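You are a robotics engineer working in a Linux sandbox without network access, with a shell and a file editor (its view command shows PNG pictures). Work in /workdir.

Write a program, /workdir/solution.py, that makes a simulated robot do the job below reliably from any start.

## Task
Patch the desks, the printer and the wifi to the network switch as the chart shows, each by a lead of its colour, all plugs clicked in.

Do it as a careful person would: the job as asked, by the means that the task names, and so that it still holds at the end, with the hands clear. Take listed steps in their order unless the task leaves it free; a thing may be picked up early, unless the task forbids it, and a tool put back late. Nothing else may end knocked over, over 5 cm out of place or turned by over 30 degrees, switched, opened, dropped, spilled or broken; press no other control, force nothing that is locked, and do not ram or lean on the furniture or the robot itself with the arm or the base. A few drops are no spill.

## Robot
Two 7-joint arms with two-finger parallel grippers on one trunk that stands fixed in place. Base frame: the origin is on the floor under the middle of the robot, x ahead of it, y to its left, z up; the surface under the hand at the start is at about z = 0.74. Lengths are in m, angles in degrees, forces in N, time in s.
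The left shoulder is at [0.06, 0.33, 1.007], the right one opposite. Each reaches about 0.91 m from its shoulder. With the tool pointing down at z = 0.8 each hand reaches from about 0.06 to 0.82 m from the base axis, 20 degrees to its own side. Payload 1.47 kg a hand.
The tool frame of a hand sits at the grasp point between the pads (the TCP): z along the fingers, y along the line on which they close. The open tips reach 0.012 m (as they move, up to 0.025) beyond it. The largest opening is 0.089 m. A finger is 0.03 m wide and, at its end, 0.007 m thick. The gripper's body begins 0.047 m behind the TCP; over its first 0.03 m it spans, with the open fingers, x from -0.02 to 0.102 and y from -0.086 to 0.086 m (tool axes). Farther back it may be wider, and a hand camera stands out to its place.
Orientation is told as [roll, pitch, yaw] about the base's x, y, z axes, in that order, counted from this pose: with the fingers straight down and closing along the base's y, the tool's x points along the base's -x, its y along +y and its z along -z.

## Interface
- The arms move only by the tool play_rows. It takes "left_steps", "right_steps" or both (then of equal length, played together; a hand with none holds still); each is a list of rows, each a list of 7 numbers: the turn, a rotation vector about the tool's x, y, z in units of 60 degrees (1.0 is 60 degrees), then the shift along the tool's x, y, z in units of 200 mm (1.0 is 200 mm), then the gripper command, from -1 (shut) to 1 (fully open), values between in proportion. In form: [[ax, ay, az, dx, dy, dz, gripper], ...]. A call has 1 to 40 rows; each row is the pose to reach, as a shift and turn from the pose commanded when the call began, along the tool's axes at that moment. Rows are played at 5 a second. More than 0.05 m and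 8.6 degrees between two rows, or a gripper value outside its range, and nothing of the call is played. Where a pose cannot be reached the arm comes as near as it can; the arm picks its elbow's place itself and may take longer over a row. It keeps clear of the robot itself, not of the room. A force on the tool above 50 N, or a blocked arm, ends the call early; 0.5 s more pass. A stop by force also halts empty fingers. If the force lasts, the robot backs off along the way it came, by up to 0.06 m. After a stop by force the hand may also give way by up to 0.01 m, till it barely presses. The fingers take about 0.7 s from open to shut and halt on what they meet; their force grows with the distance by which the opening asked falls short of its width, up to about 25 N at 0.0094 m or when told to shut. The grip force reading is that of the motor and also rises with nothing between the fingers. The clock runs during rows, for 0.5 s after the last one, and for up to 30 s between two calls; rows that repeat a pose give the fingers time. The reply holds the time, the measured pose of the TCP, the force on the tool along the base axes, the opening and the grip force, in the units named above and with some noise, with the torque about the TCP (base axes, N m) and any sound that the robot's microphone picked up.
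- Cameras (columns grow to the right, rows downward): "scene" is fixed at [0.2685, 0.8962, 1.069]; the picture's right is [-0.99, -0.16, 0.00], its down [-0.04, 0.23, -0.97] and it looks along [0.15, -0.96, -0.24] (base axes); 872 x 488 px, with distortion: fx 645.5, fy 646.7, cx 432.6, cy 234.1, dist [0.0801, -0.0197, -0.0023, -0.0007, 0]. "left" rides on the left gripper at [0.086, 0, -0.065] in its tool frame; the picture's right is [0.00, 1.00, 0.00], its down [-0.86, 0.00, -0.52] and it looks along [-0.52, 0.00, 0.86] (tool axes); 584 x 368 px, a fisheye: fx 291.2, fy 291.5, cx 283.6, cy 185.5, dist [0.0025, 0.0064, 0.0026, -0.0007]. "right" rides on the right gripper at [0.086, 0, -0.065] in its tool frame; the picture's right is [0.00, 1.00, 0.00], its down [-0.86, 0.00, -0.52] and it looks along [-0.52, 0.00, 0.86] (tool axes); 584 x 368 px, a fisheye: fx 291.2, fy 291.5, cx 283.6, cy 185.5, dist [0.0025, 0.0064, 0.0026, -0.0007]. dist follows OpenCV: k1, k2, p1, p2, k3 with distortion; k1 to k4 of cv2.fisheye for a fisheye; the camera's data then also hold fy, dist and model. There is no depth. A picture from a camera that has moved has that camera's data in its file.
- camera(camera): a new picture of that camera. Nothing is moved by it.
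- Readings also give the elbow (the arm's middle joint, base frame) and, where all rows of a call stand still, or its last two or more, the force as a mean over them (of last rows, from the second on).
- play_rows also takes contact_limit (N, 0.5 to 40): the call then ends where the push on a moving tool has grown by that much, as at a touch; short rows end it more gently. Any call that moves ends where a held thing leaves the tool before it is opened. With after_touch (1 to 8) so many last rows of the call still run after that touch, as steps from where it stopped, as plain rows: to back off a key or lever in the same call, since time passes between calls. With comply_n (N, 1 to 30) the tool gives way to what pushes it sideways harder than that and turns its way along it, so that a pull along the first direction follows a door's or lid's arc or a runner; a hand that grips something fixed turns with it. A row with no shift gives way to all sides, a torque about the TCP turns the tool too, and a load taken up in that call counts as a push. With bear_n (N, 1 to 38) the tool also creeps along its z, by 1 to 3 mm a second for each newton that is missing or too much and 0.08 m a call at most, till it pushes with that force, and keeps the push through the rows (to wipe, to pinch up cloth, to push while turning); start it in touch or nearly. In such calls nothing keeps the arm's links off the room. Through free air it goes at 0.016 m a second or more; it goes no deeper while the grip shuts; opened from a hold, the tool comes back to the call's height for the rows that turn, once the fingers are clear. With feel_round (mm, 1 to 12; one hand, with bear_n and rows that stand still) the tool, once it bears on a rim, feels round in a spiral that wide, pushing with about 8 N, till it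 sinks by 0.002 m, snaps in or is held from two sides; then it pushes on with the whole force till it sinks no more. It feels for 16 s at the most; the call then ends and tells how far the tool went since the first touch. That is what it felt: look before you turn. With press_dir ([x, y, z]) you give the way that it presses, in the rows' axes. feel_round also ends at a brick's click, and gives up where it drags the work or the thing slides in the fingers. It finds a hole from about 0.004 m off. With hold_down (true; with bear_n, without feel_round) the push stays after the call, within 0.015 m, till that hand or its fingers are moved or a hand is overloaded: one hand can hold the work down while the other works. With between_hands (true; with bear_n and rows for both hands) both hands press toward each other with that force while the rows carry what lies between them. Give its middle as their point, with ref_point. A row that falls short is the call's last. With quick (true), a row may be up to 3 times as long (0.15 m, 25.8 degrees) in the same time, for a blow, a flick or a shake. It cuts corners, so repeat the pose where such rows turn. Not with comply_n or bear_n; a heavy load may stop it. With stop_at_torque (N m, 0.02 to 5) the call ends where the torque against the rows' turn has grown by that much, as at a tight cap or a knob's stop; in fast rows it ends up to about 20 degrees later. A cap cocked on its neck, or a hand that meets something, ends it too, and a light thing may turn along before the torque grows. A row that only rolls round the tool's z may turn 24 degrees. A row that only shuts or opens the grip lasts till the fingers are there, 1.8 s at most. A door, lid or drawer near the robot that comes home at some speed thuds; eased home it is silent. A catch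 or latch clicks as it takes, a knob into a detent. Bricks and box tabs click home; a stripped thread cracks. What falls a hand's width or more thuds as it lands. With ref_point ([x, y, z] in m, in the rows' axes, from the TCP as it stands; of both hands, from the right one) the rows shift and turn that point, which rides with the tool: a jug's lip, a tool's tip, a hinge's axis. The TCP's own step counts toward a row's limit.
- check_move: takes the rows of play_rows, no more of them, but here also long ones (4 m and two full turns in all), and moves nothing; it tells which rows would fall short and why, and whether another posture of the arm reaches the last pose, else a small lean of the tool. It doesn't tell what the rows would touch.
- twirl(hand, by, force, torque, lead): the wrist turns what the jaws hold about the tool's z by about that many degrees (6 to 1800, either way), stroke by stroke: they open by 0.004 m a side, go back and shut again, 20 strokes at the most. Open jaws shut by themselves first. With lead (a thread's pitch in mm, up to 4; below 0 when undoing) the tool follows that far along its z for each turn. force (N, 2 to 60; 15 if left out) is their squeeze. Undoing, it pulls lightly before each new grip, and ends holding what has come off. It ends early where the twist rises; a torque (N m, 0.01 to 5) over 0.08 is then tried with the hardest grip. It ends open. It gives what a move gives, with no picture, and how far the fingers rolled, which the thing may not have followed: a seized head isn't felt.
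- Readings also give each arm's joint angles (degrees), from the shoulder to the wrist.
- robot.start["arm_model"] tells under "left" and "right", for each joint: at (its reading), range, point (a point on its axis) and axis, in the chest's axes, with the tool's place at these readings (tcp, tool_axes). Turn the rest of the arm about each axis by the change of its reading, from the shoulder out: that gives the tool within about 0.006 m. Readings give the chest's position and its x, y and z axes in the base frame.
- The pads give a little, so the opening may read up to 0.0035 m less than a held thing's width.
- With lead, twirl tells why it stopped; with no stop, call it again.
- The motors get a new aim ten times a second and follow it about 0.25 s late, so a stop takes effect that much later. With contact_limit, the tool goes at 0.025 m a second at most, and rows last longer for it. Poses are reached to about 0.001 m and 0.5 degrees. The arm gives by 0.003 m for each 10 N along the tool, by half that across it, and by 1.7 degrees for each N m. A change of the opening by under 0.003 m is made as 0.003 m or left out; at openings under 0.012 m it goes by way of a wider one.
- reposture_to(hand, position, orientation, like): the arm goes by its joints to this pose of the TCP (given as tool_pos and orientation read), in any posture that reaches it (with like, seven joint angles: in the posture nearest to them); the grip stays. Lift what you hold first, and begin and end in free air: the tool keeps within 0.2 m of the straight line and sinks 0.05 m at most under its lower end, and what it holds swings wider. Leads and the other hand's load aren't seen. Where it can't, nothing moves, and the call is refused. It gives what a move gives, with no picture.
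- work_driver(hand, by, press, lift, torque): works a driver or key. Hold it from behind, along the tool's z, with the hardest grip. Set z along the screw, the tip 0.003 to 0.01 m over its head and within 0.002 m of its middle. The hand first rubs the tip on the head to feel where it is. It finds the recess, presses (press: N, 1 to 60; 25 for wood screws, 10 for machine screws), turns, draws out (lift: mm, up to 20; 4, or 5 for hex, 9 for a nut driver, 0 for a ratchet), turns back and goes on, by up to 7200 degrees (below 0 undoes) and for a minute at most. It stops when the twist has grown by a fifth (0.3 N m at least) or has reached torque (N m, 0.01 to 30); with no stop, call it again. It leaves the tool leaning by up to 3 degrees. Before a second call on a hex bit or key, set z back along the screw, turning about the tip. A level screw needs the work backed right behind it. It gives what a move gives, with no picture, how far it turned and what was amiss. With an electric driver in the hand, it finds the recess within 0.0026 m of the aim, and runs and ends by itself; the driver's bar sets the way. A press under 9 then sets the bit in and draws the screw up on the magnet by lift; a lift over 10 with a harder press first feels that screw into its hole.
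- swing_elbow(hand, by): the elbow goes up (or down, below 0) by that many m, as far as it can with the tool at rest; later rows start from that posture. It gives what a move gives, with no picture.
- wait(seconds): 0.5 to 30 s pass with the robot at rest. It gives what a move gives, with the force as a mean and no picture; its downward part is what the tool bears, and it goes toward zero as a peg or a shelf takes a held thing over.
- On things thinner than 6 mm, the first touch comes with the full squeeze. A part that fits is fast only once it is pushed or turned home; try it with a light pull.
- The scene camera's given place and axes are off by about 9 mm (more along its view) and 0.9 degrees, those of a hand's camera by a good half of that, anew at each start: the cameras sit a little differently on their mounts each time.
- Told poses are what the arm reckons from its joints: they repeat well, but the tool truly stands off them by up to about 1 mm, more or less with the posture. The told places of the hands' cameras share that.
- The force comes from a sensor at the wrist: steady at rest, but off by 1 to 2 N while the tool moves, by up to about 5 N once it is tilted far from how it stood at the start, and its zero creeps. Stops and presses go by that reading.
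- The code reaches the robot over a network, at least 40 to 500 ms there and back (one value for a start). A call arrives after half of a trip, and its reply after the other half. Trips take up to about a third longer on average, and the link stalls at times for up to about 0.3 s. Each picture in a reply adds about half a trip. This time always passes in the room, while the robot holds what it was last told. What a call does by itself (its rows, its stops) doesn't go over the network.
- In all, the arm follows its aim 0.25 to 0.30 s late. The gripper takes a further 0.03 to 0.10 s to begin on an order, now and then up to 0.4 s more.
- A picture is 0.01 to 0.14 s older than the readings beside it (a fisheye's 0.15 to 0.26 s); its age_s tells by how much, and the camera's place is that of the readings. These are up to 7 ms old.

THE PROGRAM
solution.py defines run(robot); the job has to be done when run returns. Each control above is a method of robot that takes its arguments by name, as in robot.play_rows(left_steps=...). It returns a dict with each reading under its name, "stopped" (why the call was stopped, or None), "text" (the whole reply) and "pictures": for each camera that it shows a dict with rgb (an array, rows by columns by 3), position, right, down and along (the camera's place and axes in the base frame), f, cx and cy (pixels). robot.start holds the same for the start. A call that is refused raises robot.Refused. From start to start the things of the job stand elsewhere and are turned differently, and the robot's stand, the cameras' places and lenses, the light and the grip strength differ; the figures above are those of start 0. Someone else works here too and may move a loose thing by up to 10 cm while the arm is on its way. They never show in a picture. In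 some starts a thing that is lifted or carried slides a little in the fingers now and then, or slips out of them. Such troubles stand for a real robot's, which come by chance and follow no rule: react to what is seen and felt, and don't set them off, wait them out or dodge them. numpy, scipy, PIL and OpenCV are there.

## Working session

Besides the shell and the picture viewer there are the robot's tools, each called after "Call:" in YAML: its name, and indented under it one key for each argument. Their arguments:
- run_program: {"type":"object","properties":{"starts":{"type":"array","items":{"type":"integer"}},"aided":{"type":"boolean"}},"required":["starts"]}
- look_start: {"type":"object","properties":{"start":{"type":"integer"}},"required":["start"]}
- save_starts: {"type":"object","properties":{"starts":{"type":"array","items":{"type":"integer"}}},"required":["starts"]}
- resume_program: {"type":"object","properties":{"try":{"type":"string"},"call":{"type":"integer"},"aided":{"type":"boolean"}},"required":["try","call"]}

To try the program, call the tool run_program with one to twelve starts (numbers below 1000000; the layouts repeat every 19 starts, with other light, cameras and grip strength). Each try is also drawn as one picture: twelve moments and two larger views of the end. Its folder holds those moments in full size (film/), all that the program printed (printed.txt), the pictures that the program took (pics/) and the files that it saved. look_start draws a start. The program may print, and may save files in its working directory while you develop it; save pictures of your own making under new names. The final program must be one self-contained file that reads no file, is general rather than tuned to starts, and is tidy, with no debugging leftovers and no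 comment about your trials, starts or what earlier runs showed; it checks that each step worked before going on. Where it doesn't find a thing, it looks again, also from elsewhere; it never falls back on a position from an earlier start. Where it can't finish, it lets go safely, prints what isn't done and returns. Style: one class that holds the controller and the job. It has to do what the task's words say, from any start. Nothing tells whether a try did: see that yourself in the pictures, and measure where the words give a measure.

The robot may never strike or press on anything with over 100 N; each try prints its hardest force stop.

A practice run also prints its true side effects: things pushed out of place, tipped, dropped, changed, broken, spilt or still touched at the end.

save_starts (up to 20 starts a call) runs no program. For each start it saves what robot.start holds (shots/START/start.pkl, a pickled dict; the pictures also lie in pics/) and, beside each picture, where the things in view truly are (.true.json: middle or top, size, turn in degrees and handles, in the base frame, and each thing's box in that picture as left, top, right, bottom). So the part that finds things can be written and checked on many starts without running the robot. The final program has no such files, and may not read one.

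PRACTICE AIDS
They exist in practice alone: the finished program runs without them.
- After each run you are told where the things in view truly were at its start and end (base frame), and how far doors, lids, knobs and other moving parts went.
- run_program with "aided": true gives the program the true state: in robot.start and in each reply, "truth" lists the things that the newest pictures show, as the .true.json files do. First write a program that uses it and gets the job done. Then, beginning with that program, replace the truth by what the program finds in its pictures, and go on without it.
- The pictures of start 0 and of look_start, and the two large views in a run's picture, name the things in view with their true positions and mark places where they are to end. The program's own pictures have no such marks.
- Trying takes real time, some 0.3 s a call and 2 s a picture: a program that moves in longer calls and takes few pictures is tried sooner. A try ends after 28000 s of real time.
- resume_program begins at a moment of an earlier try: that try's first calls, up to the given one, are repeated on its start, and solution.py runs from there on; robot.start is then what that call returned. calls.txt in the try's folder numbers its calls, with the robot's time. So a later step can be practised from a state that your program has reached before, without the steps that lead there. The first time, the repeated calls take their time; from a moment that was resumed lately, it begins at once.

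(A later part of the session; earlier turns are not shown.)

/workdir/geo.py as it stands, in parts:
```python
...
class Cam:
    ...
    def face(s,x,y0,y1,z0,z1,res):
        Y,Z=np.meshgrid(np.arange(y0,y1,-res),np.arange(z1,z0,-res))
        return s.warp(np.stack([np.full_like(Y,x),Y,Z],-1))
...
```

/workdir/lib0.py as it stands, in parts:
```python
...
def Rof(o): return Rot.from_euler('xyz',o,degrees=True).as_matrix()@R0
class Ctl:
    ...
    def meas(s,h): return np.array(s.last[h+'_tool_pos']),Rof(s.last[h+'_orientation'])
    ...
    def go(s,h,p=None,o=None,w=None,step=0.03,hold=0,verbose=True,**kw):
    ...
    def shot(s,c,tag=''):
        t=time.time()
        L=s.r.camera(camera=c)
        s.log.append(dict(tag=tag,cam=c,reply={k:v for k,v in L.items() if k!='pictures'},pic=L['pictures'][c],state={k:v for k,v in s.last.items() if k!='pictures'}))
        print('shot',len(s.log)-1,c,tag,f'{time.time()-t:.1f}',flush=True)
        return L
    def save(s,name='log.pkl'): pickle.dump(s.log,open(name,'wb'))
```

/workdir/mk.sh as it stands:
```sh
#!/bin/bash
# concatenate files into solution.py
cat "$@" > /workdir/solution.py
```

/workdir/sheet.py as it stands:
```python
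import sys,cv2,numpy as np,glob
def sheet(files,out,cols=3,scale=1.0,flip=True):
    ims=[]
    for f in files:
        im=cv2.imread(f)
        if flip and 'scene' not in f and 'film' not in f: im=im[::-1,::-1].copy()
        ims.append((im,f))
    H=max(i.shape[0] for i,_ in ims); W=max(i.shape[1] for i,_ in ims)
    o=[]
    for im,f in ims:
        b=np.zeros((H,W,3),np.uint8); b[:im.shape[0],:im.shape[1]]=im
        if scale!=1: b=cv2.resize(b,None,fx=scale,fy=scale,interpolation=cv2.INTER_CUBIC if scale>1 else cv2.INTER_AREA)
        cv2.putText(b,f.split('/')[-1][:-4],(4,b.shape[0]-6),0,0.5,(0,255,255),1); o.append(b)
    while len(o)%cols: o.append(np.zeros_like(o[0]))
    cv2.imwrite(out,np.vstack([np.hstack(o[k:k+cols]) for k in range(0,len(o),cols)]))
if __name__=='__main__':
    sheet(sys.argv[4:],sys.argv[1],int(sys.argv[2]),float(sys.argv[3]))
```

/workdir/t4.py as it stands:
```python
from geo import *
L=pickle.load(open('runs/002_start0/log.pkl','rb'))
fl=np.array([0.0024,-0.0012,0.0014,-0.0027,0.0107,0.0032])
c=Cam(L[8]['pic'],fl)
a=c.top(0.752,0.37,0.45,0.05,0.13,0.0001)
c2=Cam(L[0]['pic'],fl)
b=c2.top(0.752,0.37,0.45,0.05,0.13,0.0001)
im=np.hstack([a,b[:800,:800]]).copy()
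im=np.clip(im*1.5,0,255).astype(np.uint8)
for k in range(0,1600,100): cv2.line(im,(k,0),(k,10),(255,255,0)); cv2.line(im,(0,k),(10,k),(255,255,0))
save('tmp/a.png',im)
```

View /workdir/tmp/a.png

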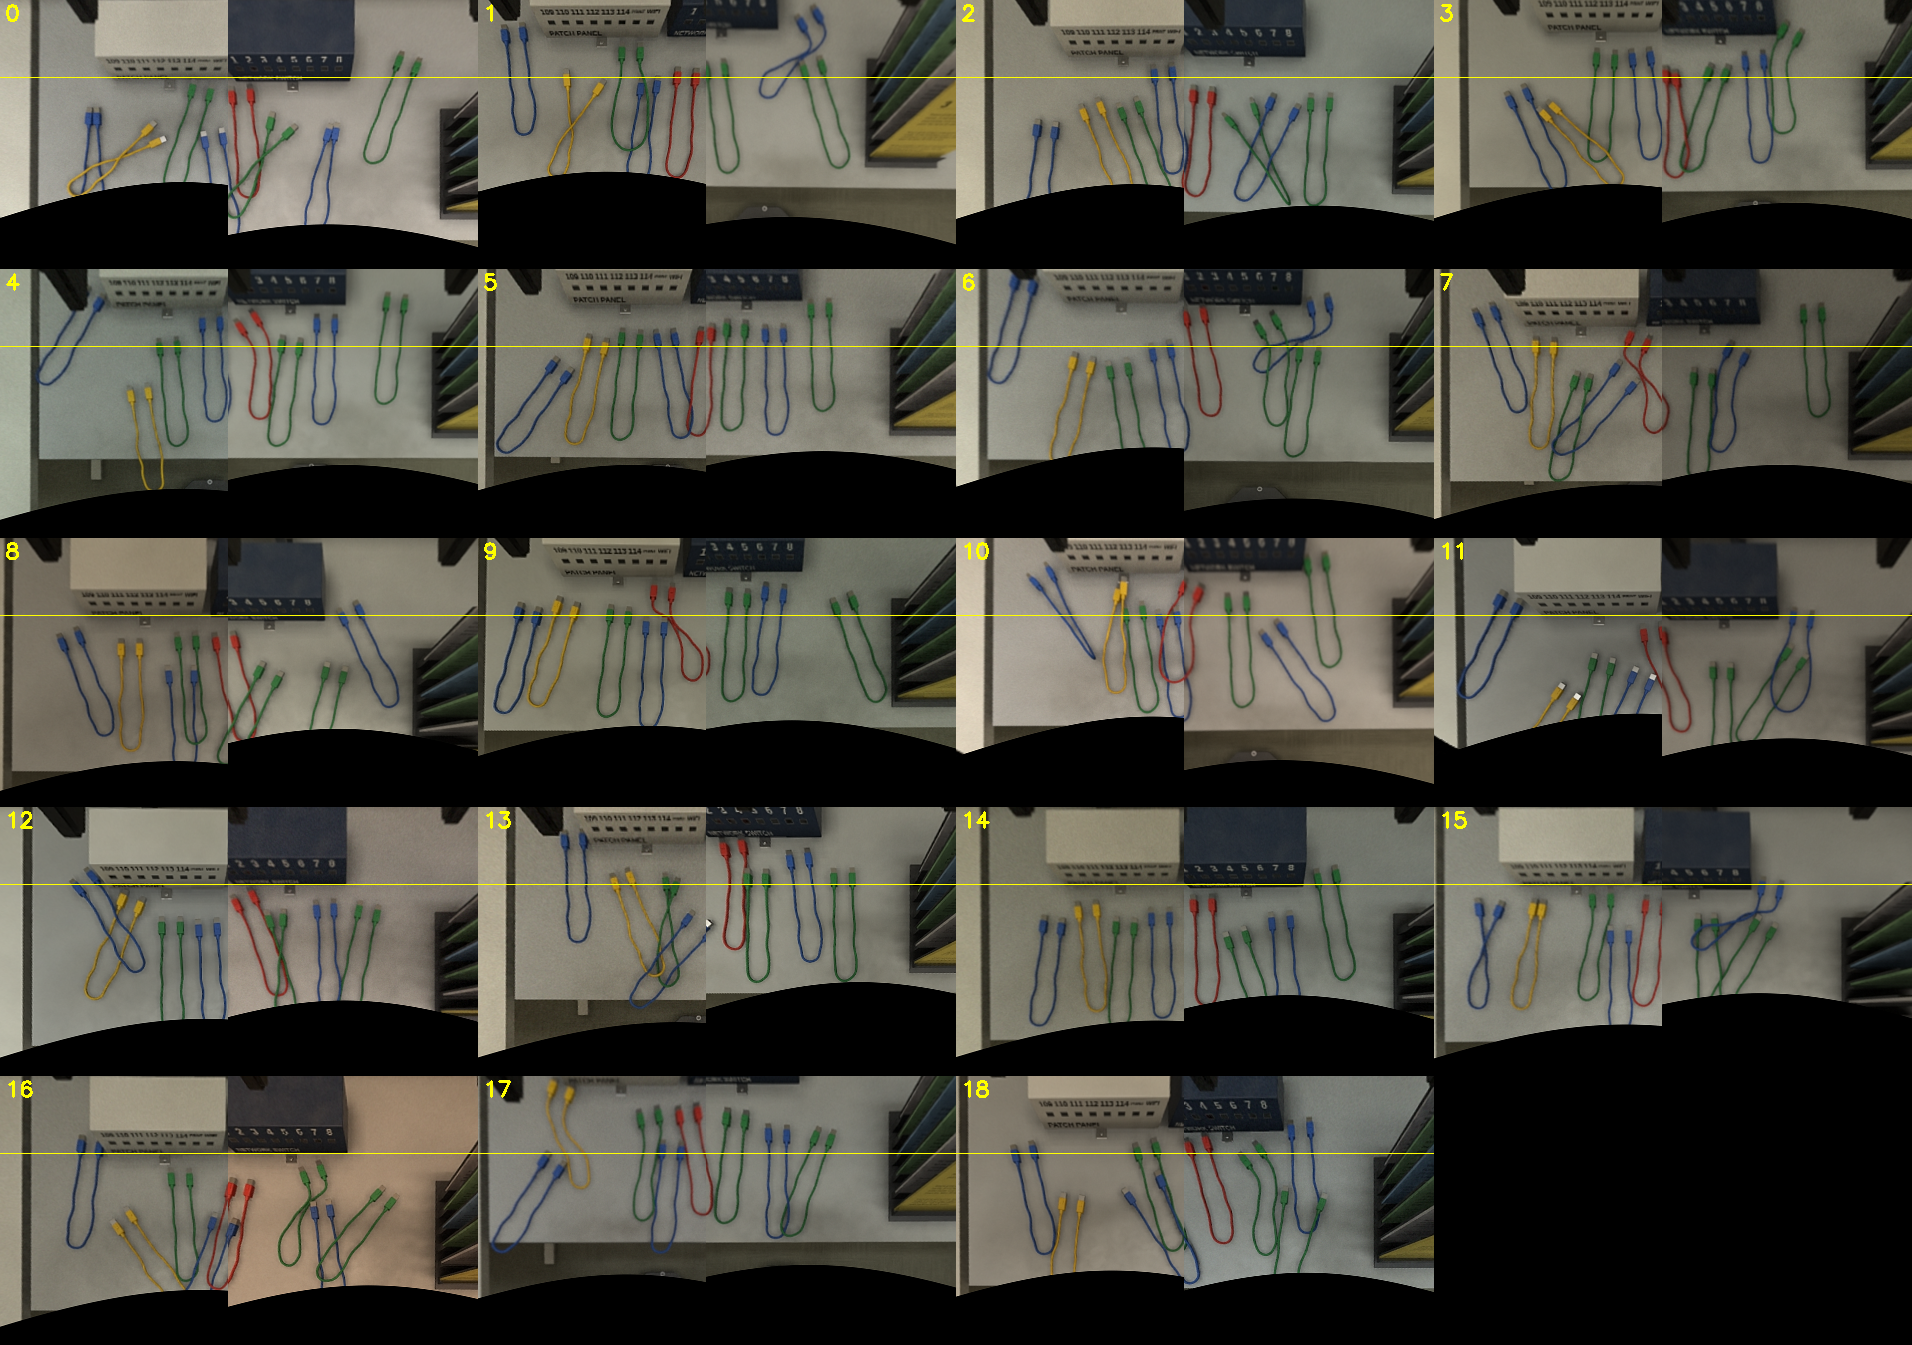

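View /workdir/tmp/b.png

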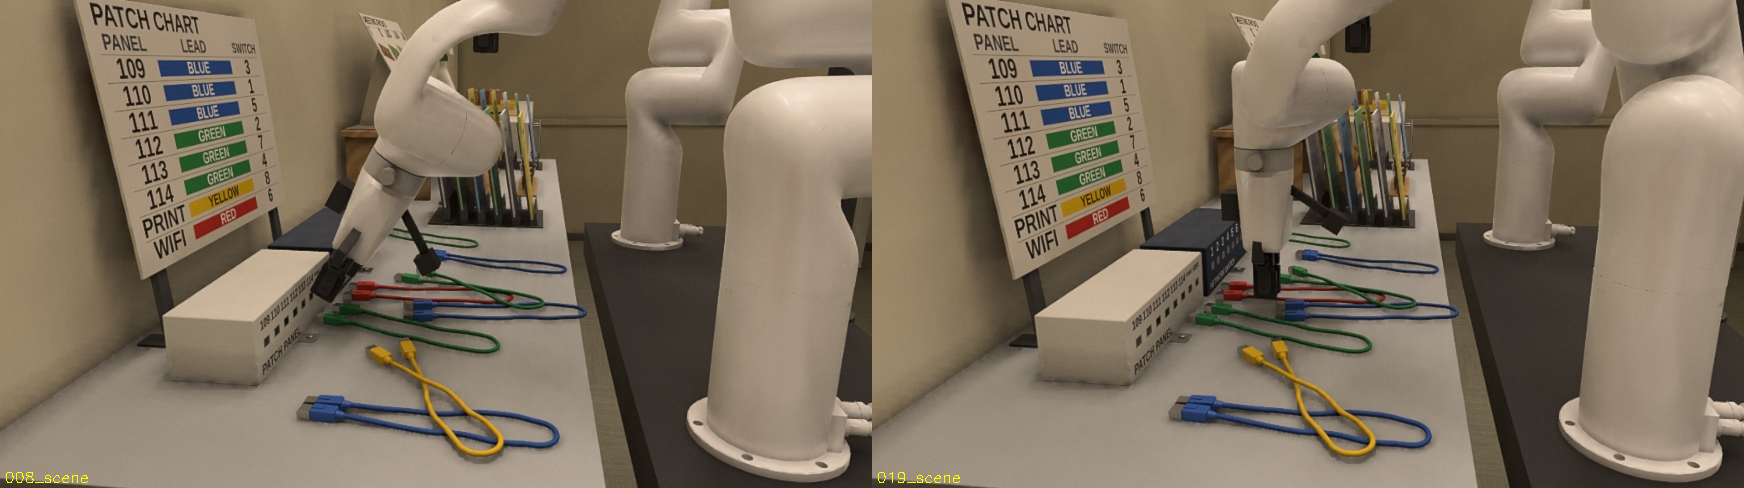

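```bash
cd /workdir; sed -i 's/np.hstack(\[a,b/np.hstack([a[:800,:800],b/' t4.py; python3 t4.py; python3 -c "
import cv2; cv2.imwrite('tmp/a.png',cv2.resize(cv2.imread('tmp/a.png'),None,fx=.8,fy=.8,interpolation=cv2.INTER_AREA))"
cat > e2.py <<'E'
def tr(c,near):
    T=[t for t in c.last.get('truth',[]) if 'plug' in t['name']]
    T.sort(key=lambda t:np.linalg.norm(np.array(t['centre'])-near))
    print('   truth',[(t['name'],t['centre'],t['yaw'],t['tilt']) for t in T[:2]])
def extra(c):
    print('   TEXT',[l for l in c.last['text'].split('\n') if not l.startswith(('left_','right_','chest','clock','left joints','right joints'))])
def trial(c,h,p,head,port):
    d=np.array([np.cos(np.radians(head)),np.sin(np.radians(head)),0])
    g=np.array([p[0],p[1],0])-0.008*d
    c.go(h,g+[0,0,0.82],[0,0,head],w=0.028); c.shot(h)
    c.go(h,g+[0,0,0.772]); c.shot(h)
    c.go(h,g+[0,0,0.755],contact_limit=3,step=0.003); extra(c)
    z=c.meas(h)[0][2]
    c.go(h,g+[0,0,z+0.002],hold=1); c.shot(h)
    c.go(h,w=0.0,hold=2); c.shot(h); tr(c,g+[0,0,0.746])
    dz=c.meas(h)[0][2]-0.746
    c.go(h,g+[0,0,0.82]); c.shot(h); c.shot('scene'); tr(c,c.p[h])
    q=np.array([port[0]-0.0315-0.015,port[1],port[2]+dz])
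    c.go(h,q+[-0.02,0,0.02],[0,0,0]); c.shot(h)
    c.go(h,q,hold=2); c.shot(h); c.shot('scene'); tr(c,c.p[h])
    for k in range(10):
        c.go(h,q+[0.012+0.002*k,0,0],hold=2); extra(c); tr(c,c.p[h])
        if c.last[h+'_ft_force'][0]<-25: break
    c.shot(h); c.shot('scene')
    c.go(h,c.meas(h)[0],w=0.022,hold=2); extra(c); c.shot(h)
    c.go(h,c.p[h]+[0,0,0.05]); c.shot(h); c.shot('scene'); tr(c,c.p[h])
def run(robot):
    c=Ctl(robot)
    trial(c,'left',[0.411,0.107],11,[0.5486,0.185+3.5*0.028,0.78])
    c.go('left',[0.45,0.3,0.95])
    trial(c,'right',[0.457,-0.039],-13,[0.5483,-0.085+2.5*0.028,0.78])
    c.save()
E
./mk.sh lib0.py e2.py
```

```text
(no output)
```

View /workdir/tmp/a.png

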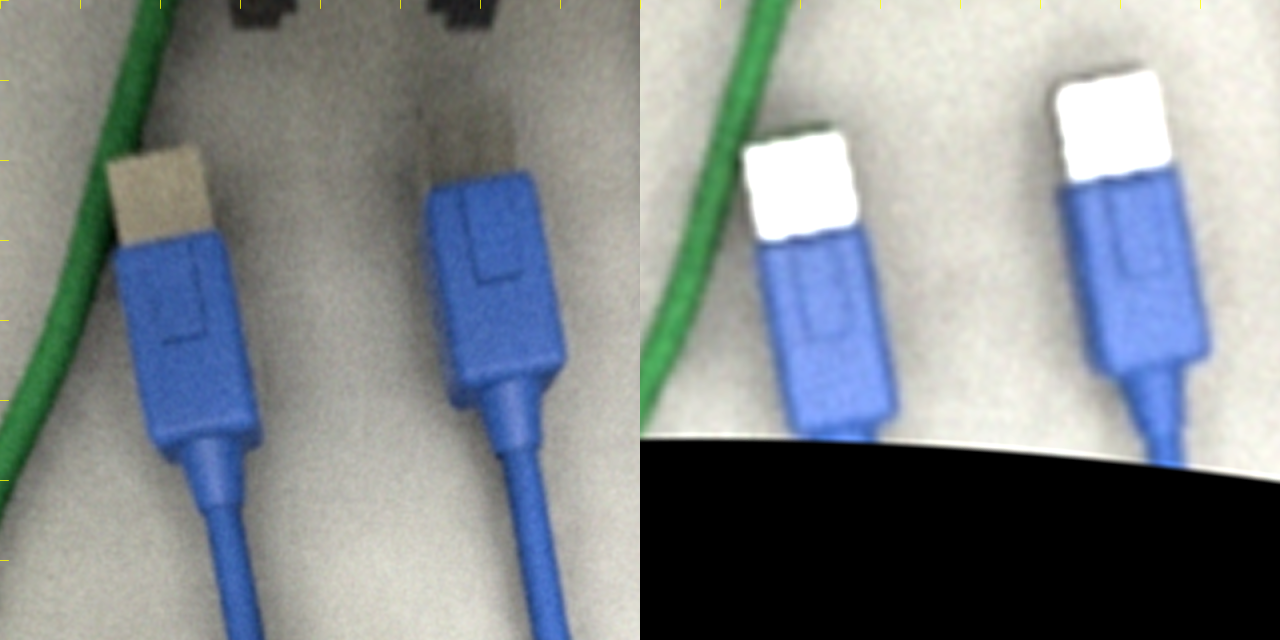

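Call:
run_program:
  starts: [0]
  aided: true

```text
start 0: the program ran to its end; ended at 70 s after 69 calls; force stops 0; side effects: none; picture: runs/003_start0/film.png
truly, at the start (base frame, m): blue patch lead middle [0.292, 0.064, 0.743]; blue plug middle [0.411, 0.107, 0.746], turned -79.0 degrees; blue plug middle [0.419, 0.068, 0.746], turned -79.0 degrees; blue patch lead middle [0.31, -0.146, 0.743]; blue plug middle [0.432, -0.162, 0.746], turned -107.0 degrees; blue plug middle [0.434, -0.178, 0.746], turned -100.0 degrees; blue patch lead middle [0.338, 0.355, 0.743]; blue plug middle [0.463, 0.361, 0.746], turned -94.0 degrees; blue plug middle [0.463, 0.343, 0.746], turned -88.0 degrees; green patch lead middle [0.34, 0.0, 0.748]; green plug middle [0.457, -0.039, 0.747], turned 77.0 degrees; green plug middle [0.435, -0.078, 0.746], turned 45.0 degrees; green patch lead middle [0.399, 0.152, 0.743]; green plug middle [0.524, 0.135, 0.746], turned -104.0 degrees; green plug middle [0.514, 0.096, 0.746], turned -104.0 degrees; green patch lead middle [0.463, -0.289, 0.743]
truly, at the end (base frame, m): blue patch lead middle [0.383, 0.223, 0.752]; blue plug middle [0.538, 0.283, 0.78], turned -90.0 degrees; blue plug middle [0.432, 0.075, 0.746], turned -137.0 degrees; blue patch lead middle [0.31, -0.146, 0.743]; blue plug middle [0.432, -0.162, 0.746], turned -107.0 degrees; blue plug middle [0.434, -0.178, 0.746], turned -100.0 degrees; blue patch lead middle [0.338, 0.355, 0.743]; blue plug middle [0.463, 0.361, 0.746], turned -94.0 degrees; blue plug middle [0.463, 0.343, 0.746], turned -88.0 degrees; green patch lead middle [0.411, -0.006, 0.761]; green plug middle [0.536, -0.015, 0.78], turned 90.0 degrees; green plug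 middle [0.488, -0.098, 0.749], turned 34.0 degrees; green patch lead middle [0.41, 0.174, 0.743]; green plug middle [0.525, 0.133, 0.746], turned -110.0 degrees; green plug middle [0.515, 0.096, 0.746], turned -117.0 degrees; green patch lead middle [0.463, -0.289, 0.743]
ff=24.6 stop=None pics=[] real=2.1
   TEXT []
   truth [('green plug', [0.528, -0.015, 0.78], 90.0, 91), ('green plug', [0.476, -0.099, 0.749], 32.0, 80)]
go right [ 0.5218 -0.015   0.8011] t=58.2 pos=[0.5213, -0.0148, 0.8004] o=[-0.1, 0.1, 0.1] F=[-1.7, 0.4, -2.3] T=[0.01, 0.13, 0.02] w=0.0144 ff=25.7 stop=None pics=[] real=2.7
   TEXT []
   truth [('green plug', [0.529, -0.015, 0.78], 90.0, 91), ('green plug', [0.478, -0.099, 0.749], 32.0, 80)]
go right [ 0.5238 -0.015   0.8011] t=59.6 pos=[0.5227, -0.0148, 0.8004] o=[-0.1, 0.0, 0.1] F=[-3.4, -0.5, -1.4] T=[-0.03, 0.15, -0.02] w=0.0144 ff=24.5 stop=None pics=[] real=2.8
   TEXT []
   truth [('green plug', [0.531, -0.015, 0.78], 90.0, 91), ('green plug', [0.48, -0.099, 0.749], 33.0, 80)]
go right [ 0.5258 -0.015   0.8011] t=61.0 pos=[0.5241, -0.0147, 0.8004] o=[0.0, 0.1, 0.2] F=[-4.0, 0.3, -1.4] T=[-0.04, 0.17, 0.0] w=0.0144 ff=24.5 stop=None pics=[] real=1.9
   TEXT []
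   truth [('green plug', [0.532, -0.015, 0.78], 90.0, 91), ('green plug', [0.482, -0.098, 0.749], 33.0, 80)]
go right [ 0.5278 -0.015   0.8011] t=62.3 pos=[0.5252, -0.0148, 0.8001] o=[-0.1, 0.2, 0.2] F=[-7.4, -0.7, 0.2] T=[-0.05, 0.17, -0.03] w=0.0144 ff=25.0 stop=None pics=[] real=2.1
   TEXT []
   truth [('green plug', [0.533, -0.015, 0.78], 90.0, 91), ('green plug', [0.484, -0.098, 0.749], 33.0, 80)]
go right [ 0.5298 -0.015   0.8011] t=63.7 pos=[0.526, -0.0149, 0.8004] o=[-0.2, 0.3, 0.2] F=[-9.8, -1.9, 1.4] T=[-0.05, 0.21, -0.06] w=0.0144 ff=24.7 stop=None pics=[] real=2.1
   TEXT []
   truth [('green plug', [0.534, -0.015, 0.78], 90.0, 91), ('green plug', [0.485, -0.098, 0.749], 33.0, 80)]
go right [ 0.5318 -0.015   0.8011] t=65.0 pos=[0.5284, -0.0146, 0.8003] o=[-0.2, 0.3, 0.2] F=[-9.5, -1.7, 1.5] T=[0.0, 0.24, -0.06] w=0.0144 ff=24.9 stop=None pics=[] real=2.4
   TEXT []
   truth [('green plug', [0.536, -0.015, 0.78], 90.0, 91), ('green plug', [0.488, -0.098, 0.749], 34.0, 80)]
shot 23 right  1.1
shot 24 scene  1.0
go right [ 0.5284 -0.0146  0.8003] t=67.1 pos=[0.5286, -0.0139, 0.8013] o=[-0.1, -0.2, 0.2] F=[0.5, 0.1, 0.4] T=[-0.02, 0.07, -0.01] w=0.0215 ff=0.1 stop=None pics=[] real=1.3
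   TEXT []
shot 25 right  0.8
go right [ 0.5284 -0.0146  0.8503] t=68.7 pos=[0.5281, -0.0141, 0.8509] o=[-0.1, -0.3, 0.2] F=[0.5, -0.2, 0.9] T=[0.03, 0.08, 0.0] w=0.0215 ff=0.0 stop=None pics=[] real=0.9
shot 26 right  0.8
shot 27 scene  0.8
   truth [('green plug', [0.536, -0.015, 0.78], 90.0, 91), ('green plug', [0.488, -0.098, 0.749], 34.0, 80)]
```

```bash
cd /workdir; grep -v "^shot\|TEXT \[\]" runs/003_start0/printed.txt | sed 's/pics=\[\] //; s/stop=None//; s/  */ /g' | cut -c1-190 | head -48; ls runs/003_start0/pics/*.png | wc -l; f=($(ls runs/003_start0/pics/*left.png)); python3 sheet.py tmp/a.png 3 1 ${f[@]:2:9}
```

```text
go left [0.4031 0.1055 0.82 ] t=2.1 pos=[0.403, 0.1052, 0.8199] o=[0.3, 0.1, 11.1] F=[0.2, 0.0, 0.2] T=[0.01, 0.03, 0.0] w=0.0281 ff=0.0 real=1.2
go left [0.4031 0.1055 0.772 ] t=3.6 pos=[0.403, 0.1048, 0.7718] o=[0.2, 0.2, 11.1] F=[0.2, -0.1, 0.2] T=[0.02, 0.03, 0.01] w=0.0281 ff=0.1 real=0.8
go left [0.4031 0.1055 0.755 ] t=5.2 pos=[0.4031, 0.105, 0.7696] o=[0.2, 0.1, 11.1] F=[-0.1, 0.1, 0.8] T=[0.05, 0.02, 0.02] w=0.0281 ff=0.2 stop=stopped in row 3 (left hand): the force on th
 TEXT ["stopped in row 3 (left hand): the force on the tool changed by as much as was asked; the commanded pose now lies on the row's line, as far along as the tool got"]
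go left [0.4031 0.1055 0.7716] t=6.4 pos=[0.4024, 0.1058, 0.7717] o=[0.2, 0.1, 11.1] F=[0.1, 0.0, 0.1] T=[-0.01, 0.02, 0.01] w=0.0281 ff=0.0 real=2.1
go left [0.4031 0.1055 0.7716] t=8.3 pos=[0.4025, 0.1057, 0.7716] o=[0.2, 0.1, 11.1] F=[0.2, -0.1, 0.2] T=[0.02, 0.04, 0.01] w=0.0144 ff=24.5 real=1.6
 truth [('blue plug', [0.411, 0.107, 0.746], -79.0, 90), ('blue plug', [0.419, 0.068, 0.746], -79.0, 90)]
go left [0.4031 0.1055 0.82 ] t=9.8 pos=[0.4029, 0.1064, 0.8193] o=[0.2, 0.1, 11.1] F=[0.2, -0.3, -0.3] T=[0.05, 0.04, 0.01] w=0.0144 ff=24.6 real=2.2
 truth [('blue plug', [0.412, 0.108, 0.794], -79.0, 90), ('blue plug', [0.419, 0.068, 0.746], -79.0, 90)]
go left [0.4821 0.283 0.8256] t=12.7 pos=[0.4829, 0.2837, 0.8247] o=[-0.2, -0.1, -0.1] F=[0.4, -0.1, -0.1] T=[0.01, 0.05, 0.01] w=0.0144 ff=24.5 real=5.4
go left [0.5021 0.283 0.8056] t=14.5 pos=[0.5019, 0.283, 0.8042] o=[-0.2, -0.1, -0.1] F=[0.0, -0.3, -0.5] T=[0.02, 0.03, 0.0] w=0.0144 ff=25.3 real=2.7
 truth [('blue plug', [0.511, 0.283, 0.779], -90.0, 90), ('blue plug', [0.463, 0.343, 0.746], -88.0, 90)]
go left [0.5141 0.283 0.8056] t=16.8 pos=[0.5136, 0.2834, 0.8043] o=[-0.1, -0.1, -0.1] F=[-0.1, -0.4, -0.3] T=[0.04, 0.01, 0.0] w=0.0144 ff=25.5 real=2.0
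 truth [('blue plug', [0.523, 0.283, 0.779], -90.0, 90), ('blue plug', [0.463, 0.343, 0.746], -88.0, 90)]
go left [0.5161 0.283 0.8056] t=18.2 pos=[0.5161, 0.2836, 0.8047] o=[-0.1, -0.1, -0.1] F=[0.1, -0.3, -0.4] T=[0.02, 0.03, 0.0] w=0.0144 ff=24.6 real=1.9
 truth [('blue plug', [0.525, 0.284, 0.779], -90.0, 90), ('blue plug', [0.463, 0.343, 0.746], -88.0, 90)]
go left [0.5181 0.283 0.8056] t=19.6 pos=[0.5185, 0.2827, 0.8052] o=[-0.2, -0.2, -0.1] F=[0.4, -0.3, 1.1] T=[0.03, 0.01, 0.0] w=0.0144 ff=24.7 real=2.0
 truth [('blue plug', [0.528, 0.283, 0.78], -90.0, 90), ('blue plug', [0.463, 0.343, 0.746], -88.0, 90)]
go left [0.5201 0.283 0.8056] t=20.9 pos=[0.5198, 0.2829, 0.8056] o=[-0.2, 0.0, -0.1] F=[-2.2, -1.0, 0.9] T=[0.05, 0.07, -0.02] w=0.0144 ff=24.7 real=1.8
 truth [('blue plug', [0.529, 0.283, 0.78], -90.0, 90), ('blue plug', [0.463, 0.343, 0.746], -88.0, 90)]
go left [0.5221 0.283 0.8056] t=22.3 pos=[0.5207, 0.2831, 0.8054] o=[-0.2, 0.1, -0.1] F=[-2.9, -0.9, 1.2] T=[0.02, 0.09, -0.02] w=0.0144 ff=25.0 real=2.9
 truth [('blue plug', [0.53, 0.283, 0.78], -90.0, 90), ('blue plug', [0.463, 0.343, 0.746], -88.0, 90)]
go left [0.5241 0.283 0.8056] t=23.6 pos=[0.523, 0.283, 0.8053] o=[-0.2, 0.1, -0.1] F=[-3.6, -1.0, 1.7] T=[0.02, 0.09, -0.03] w=0.0144 ff=25.0 real=1.9
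 truth [('blue plug', [0.532, 0.283, 0.78], -90.0, 90), ('blue plug', [0.463, 0.343, 0.746], -88.0, 90)]
go left [0.5261 0.283 0.8056] t=25.0 pos=[0.5237, 0.283, 0.8053] o=[-0.1, 0.2, 0.0] F=[-5.8, 0.2, 2.8] T=[0.03, 0.08, 0.01] w=0.0144 ff=24.8 real=1.7
 truth [('blue plug', [0.533, 0.283, 0.78], -90.0, 90), ('blue plug', [0.463, 0.343, 0.746], -88.0, 90)]
go left [0.5281 0.283 0.8056] t=26.4 pos=[0.5251, 0.2832, 0.8055] o=[-0.1, 0.2, 0.0] F=[-8.6, 0.3, 5.6] T=[0.04, 0.09, 0.01] w=0.0144 ff=24.9 real=1.8
 truth [('blue plug', [0.534, 0.283, 0.78], -90.0, 90), ('blue plug', [0.463, 0.343, 0.746], -88.0, 90)]
go left [0.5301 0.283 0.8056] t=27.8 pos=[0.5268, 0.283, 0.8055] o=[-0.1, 0.3, -0.1] F=[-8.6, 0.0, 4.3] T=[0.02, 0.12, 0.01] w=0.0144 ff=25.0 real=2.1
 truth [('blue plug', [0.536, 0.283, 0.78], -90.0, 90), ('blue plug', [0.463, 0.343, 0.746], -88.0, 90)]
go left [0.5321 0.283 0.8056] t=29.2 pos=[0.529, 0.2832, 0.8054] o=[-0.1, 0.2, -0.1] F=[-8.3, 0.0, 5.6] T=[0.01, 0.13, 0.0] w=0.0144 ff=24.7 real=1.9
 TEXT ['heard: snap']
 truth [('blue plug', [0.538, 0.283, 0.78], -90.0, 90), ('blue plug', [0.463, 0.343, 0.746], -88.0, 90)]
go left [0.529 0.2832 0.8054] t=31.2 pos=[0.5291, 0.2832, 0.8048] o=[0.0, -0.3, -0.1] F=[0.5, -0.2, -0.1] T=[0.01, 0.07, 0.0] w=0.0215 ff=0.3 real=1.4
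go left [0.529 0.2832 0.8554] t=32.7 pos=[0.5287, 0.2836, 0.8548] o=[-0.2, 0.0, -0.1] F=[0.2, 0.2, -0.2] T=[-0.02, 0.04, 0.0] w=0.0215 ff=0.1 real=0.7
 truth [('blue plug', [0.538, 0.283, 0.78], -90.0, 90), ('blue plug', [0.463, 0.343, 0.746], -88.0, 90)]
go left [0.45 0.3 0.95] t=35.3 pos=[0.4495, 0.3012, 0.9488] o=[-0.1, -0.1, 0.0] F=[0.4, -0.3, 0.0] T=[0.04, 0.06, 0.0] w=0.0215 ff=0.1 real=1.4
go right [ 0.4492 -0.0372 0.82 ] t=38.5 pos=[0.4493, -0.0373, 0.8194] o=[-0.1, 0.3, -13.1] F=[0.1, 0.0, 0.5] T=[-0.01, 0.03, 0.0] w=0.0281 ff=0.2 real=2.2
go right [ 0.4492 -0.0372 0.772 ] t=40.0 pos=[0.4489, -0.0371, 0.7721] o=[0.0, 0.2, -13.1] F=[0.0, 0.1, 0.2] T=[-0.02, 0.0, 0.0] w=0.0281 ff=0.0 real=0.8
go right [ 0.4492 -0.0372 0.755 ] t=42.0 pos=[0.4491, -0.0369, 0.7649] o=[0.0, 0.2, -13.0] F=[0.4, 0.4, 0.6] T=[-0.06, 0.07, 0.01] w=0.0281 ff=0.1 stop=stopped in row 5 (right hand): the for
 TEXT ["stopped in row 5 (right hand): the force on the tool changed by as much as was asked; the commanded pose now lies on the row's line, as far along as the tool got"]
go right [ 0.4492 -0.0372 0.7669] t=43.2 pos=[0.4491, -0.0368, 0.7673] o=[0.0, 0.2, -13.0] F=[0.3, 0.5, 0.3] T=[-0.06, 0.04, 0.01] w=0.0281 ff=0.0 real=0.8
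go right [ 0.4492 -0.0372 0.7669] t=45.1 pos=[0.4491, -0.0368, 0.7671] o=[0.0, 0.2, -13.0] F=[0.3, 0.4, 0.3] T=[-0.05, 0.04, 0.0] w=0.0148 ff=25.1 real=1.8
 truth [('green plug', [0.457, -0.039, 0.746], 77.0, 92), ('green plug', [0.434, -0.078, 0.746], 44.0, 88)]
go right [ 0.4492 -0.0372 0.82 ] t=46.6 pos=[0.4487, -0.0377, 0.82] o=[-0.1, 0.2, -13.1] F=[0.1, 0.2, 0.4] T=[-0.03, 0.01, 0.0] w=0.0148 ff=25.2 real=2.1
 truth [('green plug', [0.456, -0.04, 0.799], 77.0, 92), ('green plug', [0.432, -0.075, 0.762], 34.0, 65)]
go right [ 0.4818 -0.015 0.8211] t=48.6 pos=[0.4822, -0.0147, 0.821] o=[-0.1, 0.0, 0.2] F=[0.3, 0.0, 0.7] T=[-0.01, 0.04, 0.01] w=0.0144 ff=25.3 real=2.1
go right [ 0.5018 -0.015 0.8011] t=50.3 pos=[0.5023, -0.0154, 0.8013] o=[-0.1, 0.0, 0.1] F=[0.2, 0.2, 0.8] T=[-0.04, 0.02, 0.0] w=0.0144 ff=25.1 real=2.3
31
```

View /workdir/tmp/a.png

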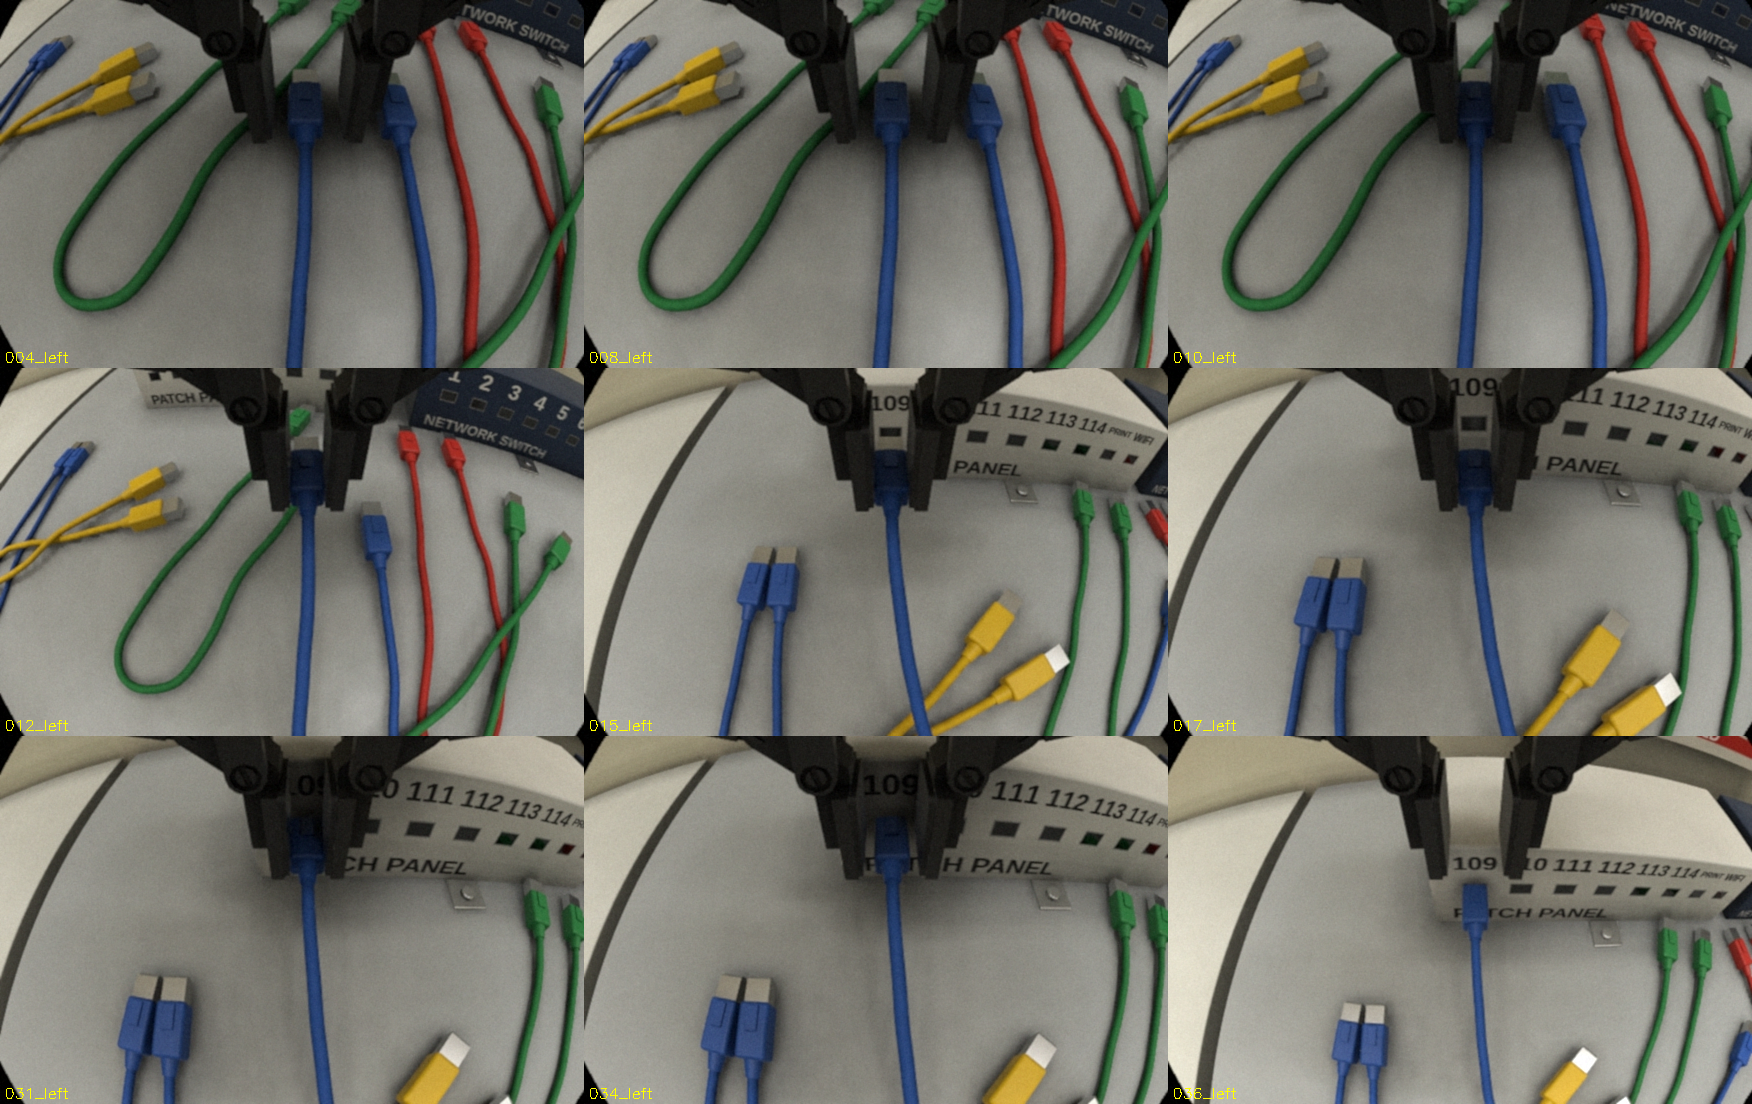

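```bash
cd /workdir
cat > e3.py <<'E'
def tr(c,near):
    T=[t for t in c.last.get('truth',[]) if 'plug' in t['name']]
    T.sort(key=lambda t:np.linalg.norm(np.array(t['centre'])-near))
    return [(t['centre'],t['yaw'],t['tilt']) for t in T[:1]]
def extra(c):
    return [l[:60] for l in c.last['text'].split('\n') if not l.startswith(('left_','right_','chest','clock','left joints','right joints'))]
def run(robot):
    c=Ctl(robot); h='right'; p=[0.457,-0.039]; head=-13; port=[0.5483,-0.085+2.5*0.028,0.78]
    d=np.array([np.cos(np.radians(head)),np.sin(np.radians(head)),0])
    g=np.array([p[0],p[1],0])-0.008*d
    c.go(h,g+[0,0,0.82],[0,0,head],w=0.028)
    c.go(h,g+[0,0,0.7665],hold=1)
    c.go(h,w=0.0,hold=2)
    dz=c.meas(h)[0][2]-0.746
    c.go(h,g+[0,0,0.82])
    q=np.array([port[0]-0.0315-0.004,port[1],port[2]+dz])
    c.go(h,q,[0,0,0],hold=1)
    for dy,dz_,yaw,pitch in[(1.5,0,0,0),(2.5,0,0,0),(3.5,0,0,0),(0,1.5,0,0),(0,2.5,0,0),(0,-1.5,0,0),(0,-2.5,0,0),(0,-3.5,0,0),(0,0,6,0),(0,0,0,6),(0,0,0,-6)]:
        R=Rof([0,pitch,yaw]); nose=np.array([port[0]-0.004,port[1]+dy/1e3,port[2]+dz_/1e3]); a=nose-R@np.array([-0.0315,0,dz])
        c.go(h,a,R,hold=1,verbose=False); t0=tr(c,c.p[h]); m0=c.meas(h)[0]
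        L=c.go(h,a+[0.012,0,0],hold=1,step=0.004,verbose=False)
        print((dy,dz_,yaw,pitch),t0,'->',tr(c,c.p[h]),np.round((c.meas(h)[0]-m0)*1e3,1),L[h+'_ft_force'],extra(c))
        c.go(h,a,verbose=False)
    c.go(h,q,[0,0,0],hold=1)
    for k in range(6):
        c.go(h,q+[0.016+0.002*k,0,0],hold=1,step=0.005); print(extra(c),tr(c,c.p[h]))
        if c.last[h+'_ft_force'][0]<-25: break
    c.shot(h)
    for k in range(5):
        c.go(h,c.meas(h)[0]-[0.004,0,0] if k==0 else c.p[h]-[0.003,0,0],hold=1); print(extra(c),tr(c,c.p[h]))
    c.shot(h)
    c.save()
E
./mk.sh lib0.py e3.py
```

```text
(no output)
```

Call:
run_program:
  starts: [0]
  aided: true

```text
start 0: the program ran to its end; ended at 69 s after 52 calls; force stops 0; side effects: net green lead4 a is still touched; picture: runs/004_start0/film.png
truly, at the start (base frame, m): blue patch lead middle [0.292, 0.064, 0.743]; blue plug middle [0.411, 0.107, 0.746], turned -79.0 degrees; blue plug middle [0.419, 0.068, 0.746], turned -79.0 degrees; blue patch lead middle [0.31, -0.146, 0.743]; blue plug middle [0.432, -0.162, 0.746], turned -107.0 degrees; blue plug middle [0.434, -0.178, 0.746], turned -100.0 degrees; blue patch lead middle [0.338, 0.355, 0.743]; blue plug middle [0.463, 0.361, 0.746], turned -94.0 degrees; blue plug middle [0.463, 0.343, 0.746], turned -88.0 degrees; green patch lead middle [0.34, 0.0, 0.748]; green plug middle [0.457, -0.039, 0.747], turned 77.0 degrees; green plug middle [0.435, -0.078, 0.746], turned 45.0 degrees; green patch lead middle [0.399, 0.152, 0.743]; green plug middle [0.524, 0.135, 0.746], turned -104.0 degrees; green plug middle [0.514, 0.096, 0.746], turned -104.0 degrees; green patch lead middle [0.463, -0.289, 0.743]
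truly, at the end (base frame, m): blue patch lead middle [0.292, 0.064, 0.743]; blue plug middle [0.411, 0.107, 0.746], turned -79.0 degrees; blue plug middle [0.419, 0.068, 0.746], turned -79.0 degrees; blue patch lead middle [0.31, -0.146, 0.743]; blue plug middle [0.432, -0.162, 0.746], turned -107.0 degrees; blue plug middle [0.434, -0.178, 0.746], turned -100.0 degrees; blue patch lead middle [0.338, 0.355, 0.743]; blue plug middle [0.463, 0.361, 0.746], turned -94.0 degrees; blue plug middle [0.463, 0.343, 0.746], turned -88.0 degrees; green patch lead middle [0.399, -0.012, 0.761]; green plug middle [0.522, -0.014, 0.781], turned 90.0 degrees; green plug middle [0.502, -0.079, 0.749], turned 56.0 degrees; green patch lead middle [0.399, 0.152, 0.743]; green plug middle [0.524, 0.135, 0.746], turned -104.0 degrees; green plug middle [0.514, 0.096, 0.746], turned -104.0 degrees; green patch lead middle [0.463, -0.289, 0.743]
 T=[-0.06, 0.03, 0.0] w=0.0144 ff=25.3 stop=None pics=[] real=2.5
go right [ 0.5288 -0.015   0.8009] t=56.7 pos=[0.5257, -0.0146, 0.8007] o=[-0.3, 0.3, 0.2] F=[-6.2, -0.8, 1.9] T=[-0.07, 0.07, -0.03] w=0.0144 ff=24.5 stop=None pics=[] real=2.7
[] [([0.533, -0.015, 0.78], 90.0, 89)]
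go right [ 0.5308 -0.015   0.8009] t=57.9 pos=[0.5266, -0.0145, 0.8008] o=[-0.4, 0.4, 0.2] F=[-8.5, -1.5, 2.9] T=[-0.04, 0.08, -0.04] w=0.0144 ff=24.7 stop=None pics=[] real=1.4
[] [([0.533, -0.015, 0.78], 90.0, 89)]
go right [ 0.5328 -0.015   0.8009] t=59.0 pos=[0.5276, -0.0145, 0.8009] o=[-0.4, 0.5, 0.2] F=[-10.4, -2.3, 3.8] T=[-0.05, 0.07, -0.06] w=0.0144 ff=24.5 stop=None pics=[] real=1.4
[] [([0.534, -0.015, 0.78], 90.0, 89)]
go right [ 0.5348 -0.015   0.8009] t=60.2 pos=[0.5295, -0.0145, 0.801] o=[-0.4, 0.5, 0.2] F=[-10.1, -2.3, 3.5] T=[-0.08, 0.1, -0.07] w=0.0144 ff=24.8 stop=None pics=[] real=1.9
[] [([0.536, -0.015, 0.78], 90.0, 89)]
go right [ 0.5368 -0.015   0.8009] t=61.4 pos=[0.5318, -0.0146, 0.8006] o=[-0.4, 0.5, 0.1] F=[-10.1, -2.7, 3.3] T=[-0.06, 0.15, -0.09] w=0.0144 ff=24.8 stop=None pics=[] real=1.7
['heard: snap'] [([0.538, -0.015, 0.78], 90.0, 89)]
go right [ 0.5388 -0.015   0.8009] t=62.5 pos=[0.5319, -0.0145, 0.8006] o=[-0.5, 0.6, 0.1] F=[-14.9, -4.1, 5.2] T=[-0.08, 0.11, -0.13] w=0.0144 ff=24.7 stop=None pics=[] real=1.1
[] [([0.538, -0.015, 0.78], 90.0, 89)]
shot 0 right  1.3
go right [ 0.5279 -0.0145  0.8006] t=64.1 pos=[0.5315, -0.0148, 0.8002] o=[0.3, -0.4, 0.1] F=[7.4, 1.7, -3.2] T=[0.02, 0.01, 0.04] w=0.0144 ff=25.1 stop=None pics=[] real=1.8
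[] [([0.538, -0.015, 0.78], 90.0, 90)]
go right [ 0.5249 -0.0145  0.8006] t=65.2 pos=[0.5297, -0.0151, 0.8004] o=[0.2, -0.4, 0.0] F=[9.6, 1.9, -4.9] T=[0.0, 0.0, 0.05] w=0.0144 ff=24.9 stop=None pics=[] real=1.9
[] [([0.537, -0.015, 0.78], 90.0, 90)]
go right [ 0.5219 -0.0145  0.8006] t=66.4 pos=[0.5237, -0.0153, 0.8004] o=[0.2, -0.2, 0.1] F=[3.7, 0.7, -2.0] T=[0.04, 0.05, 0.02] w=0.0144 ff=24.3 stop=None pics=[] real=1.8
[] [([0.531, -0.015, 0.78], 90.0, 90)]
go right [ 0.5189 -0.0145  0.8006] t=67.6 pos=[0.5183, -0.0138, 0.8013] o=[0.1, -0.1, 0.1] F=[0.5, 0.2, 0.3] T=[-0.03, 0.06, 0.01] w=0.0144 ff=25.2 stop=None pics=[] real=2.1
['heard: pop'] [([0.525, -0.014, 0.781], 90.0, 90)]
go right [ 0.5159 -0.0145  0.8006] t=68.7 pos=[0.5153, -0.0142, 0.8012] o=[0.2, -0.1, 0.1] F=[0.6, 0.1, 0.2] T=[-0.01, 0.08, 0.0] w=0.0144 ff=24.9 stop=None pics=[] real=2.0
[] [([0.522, -0.014, 0.781], 90.0, 90)]
shot 1 right  1.1
```

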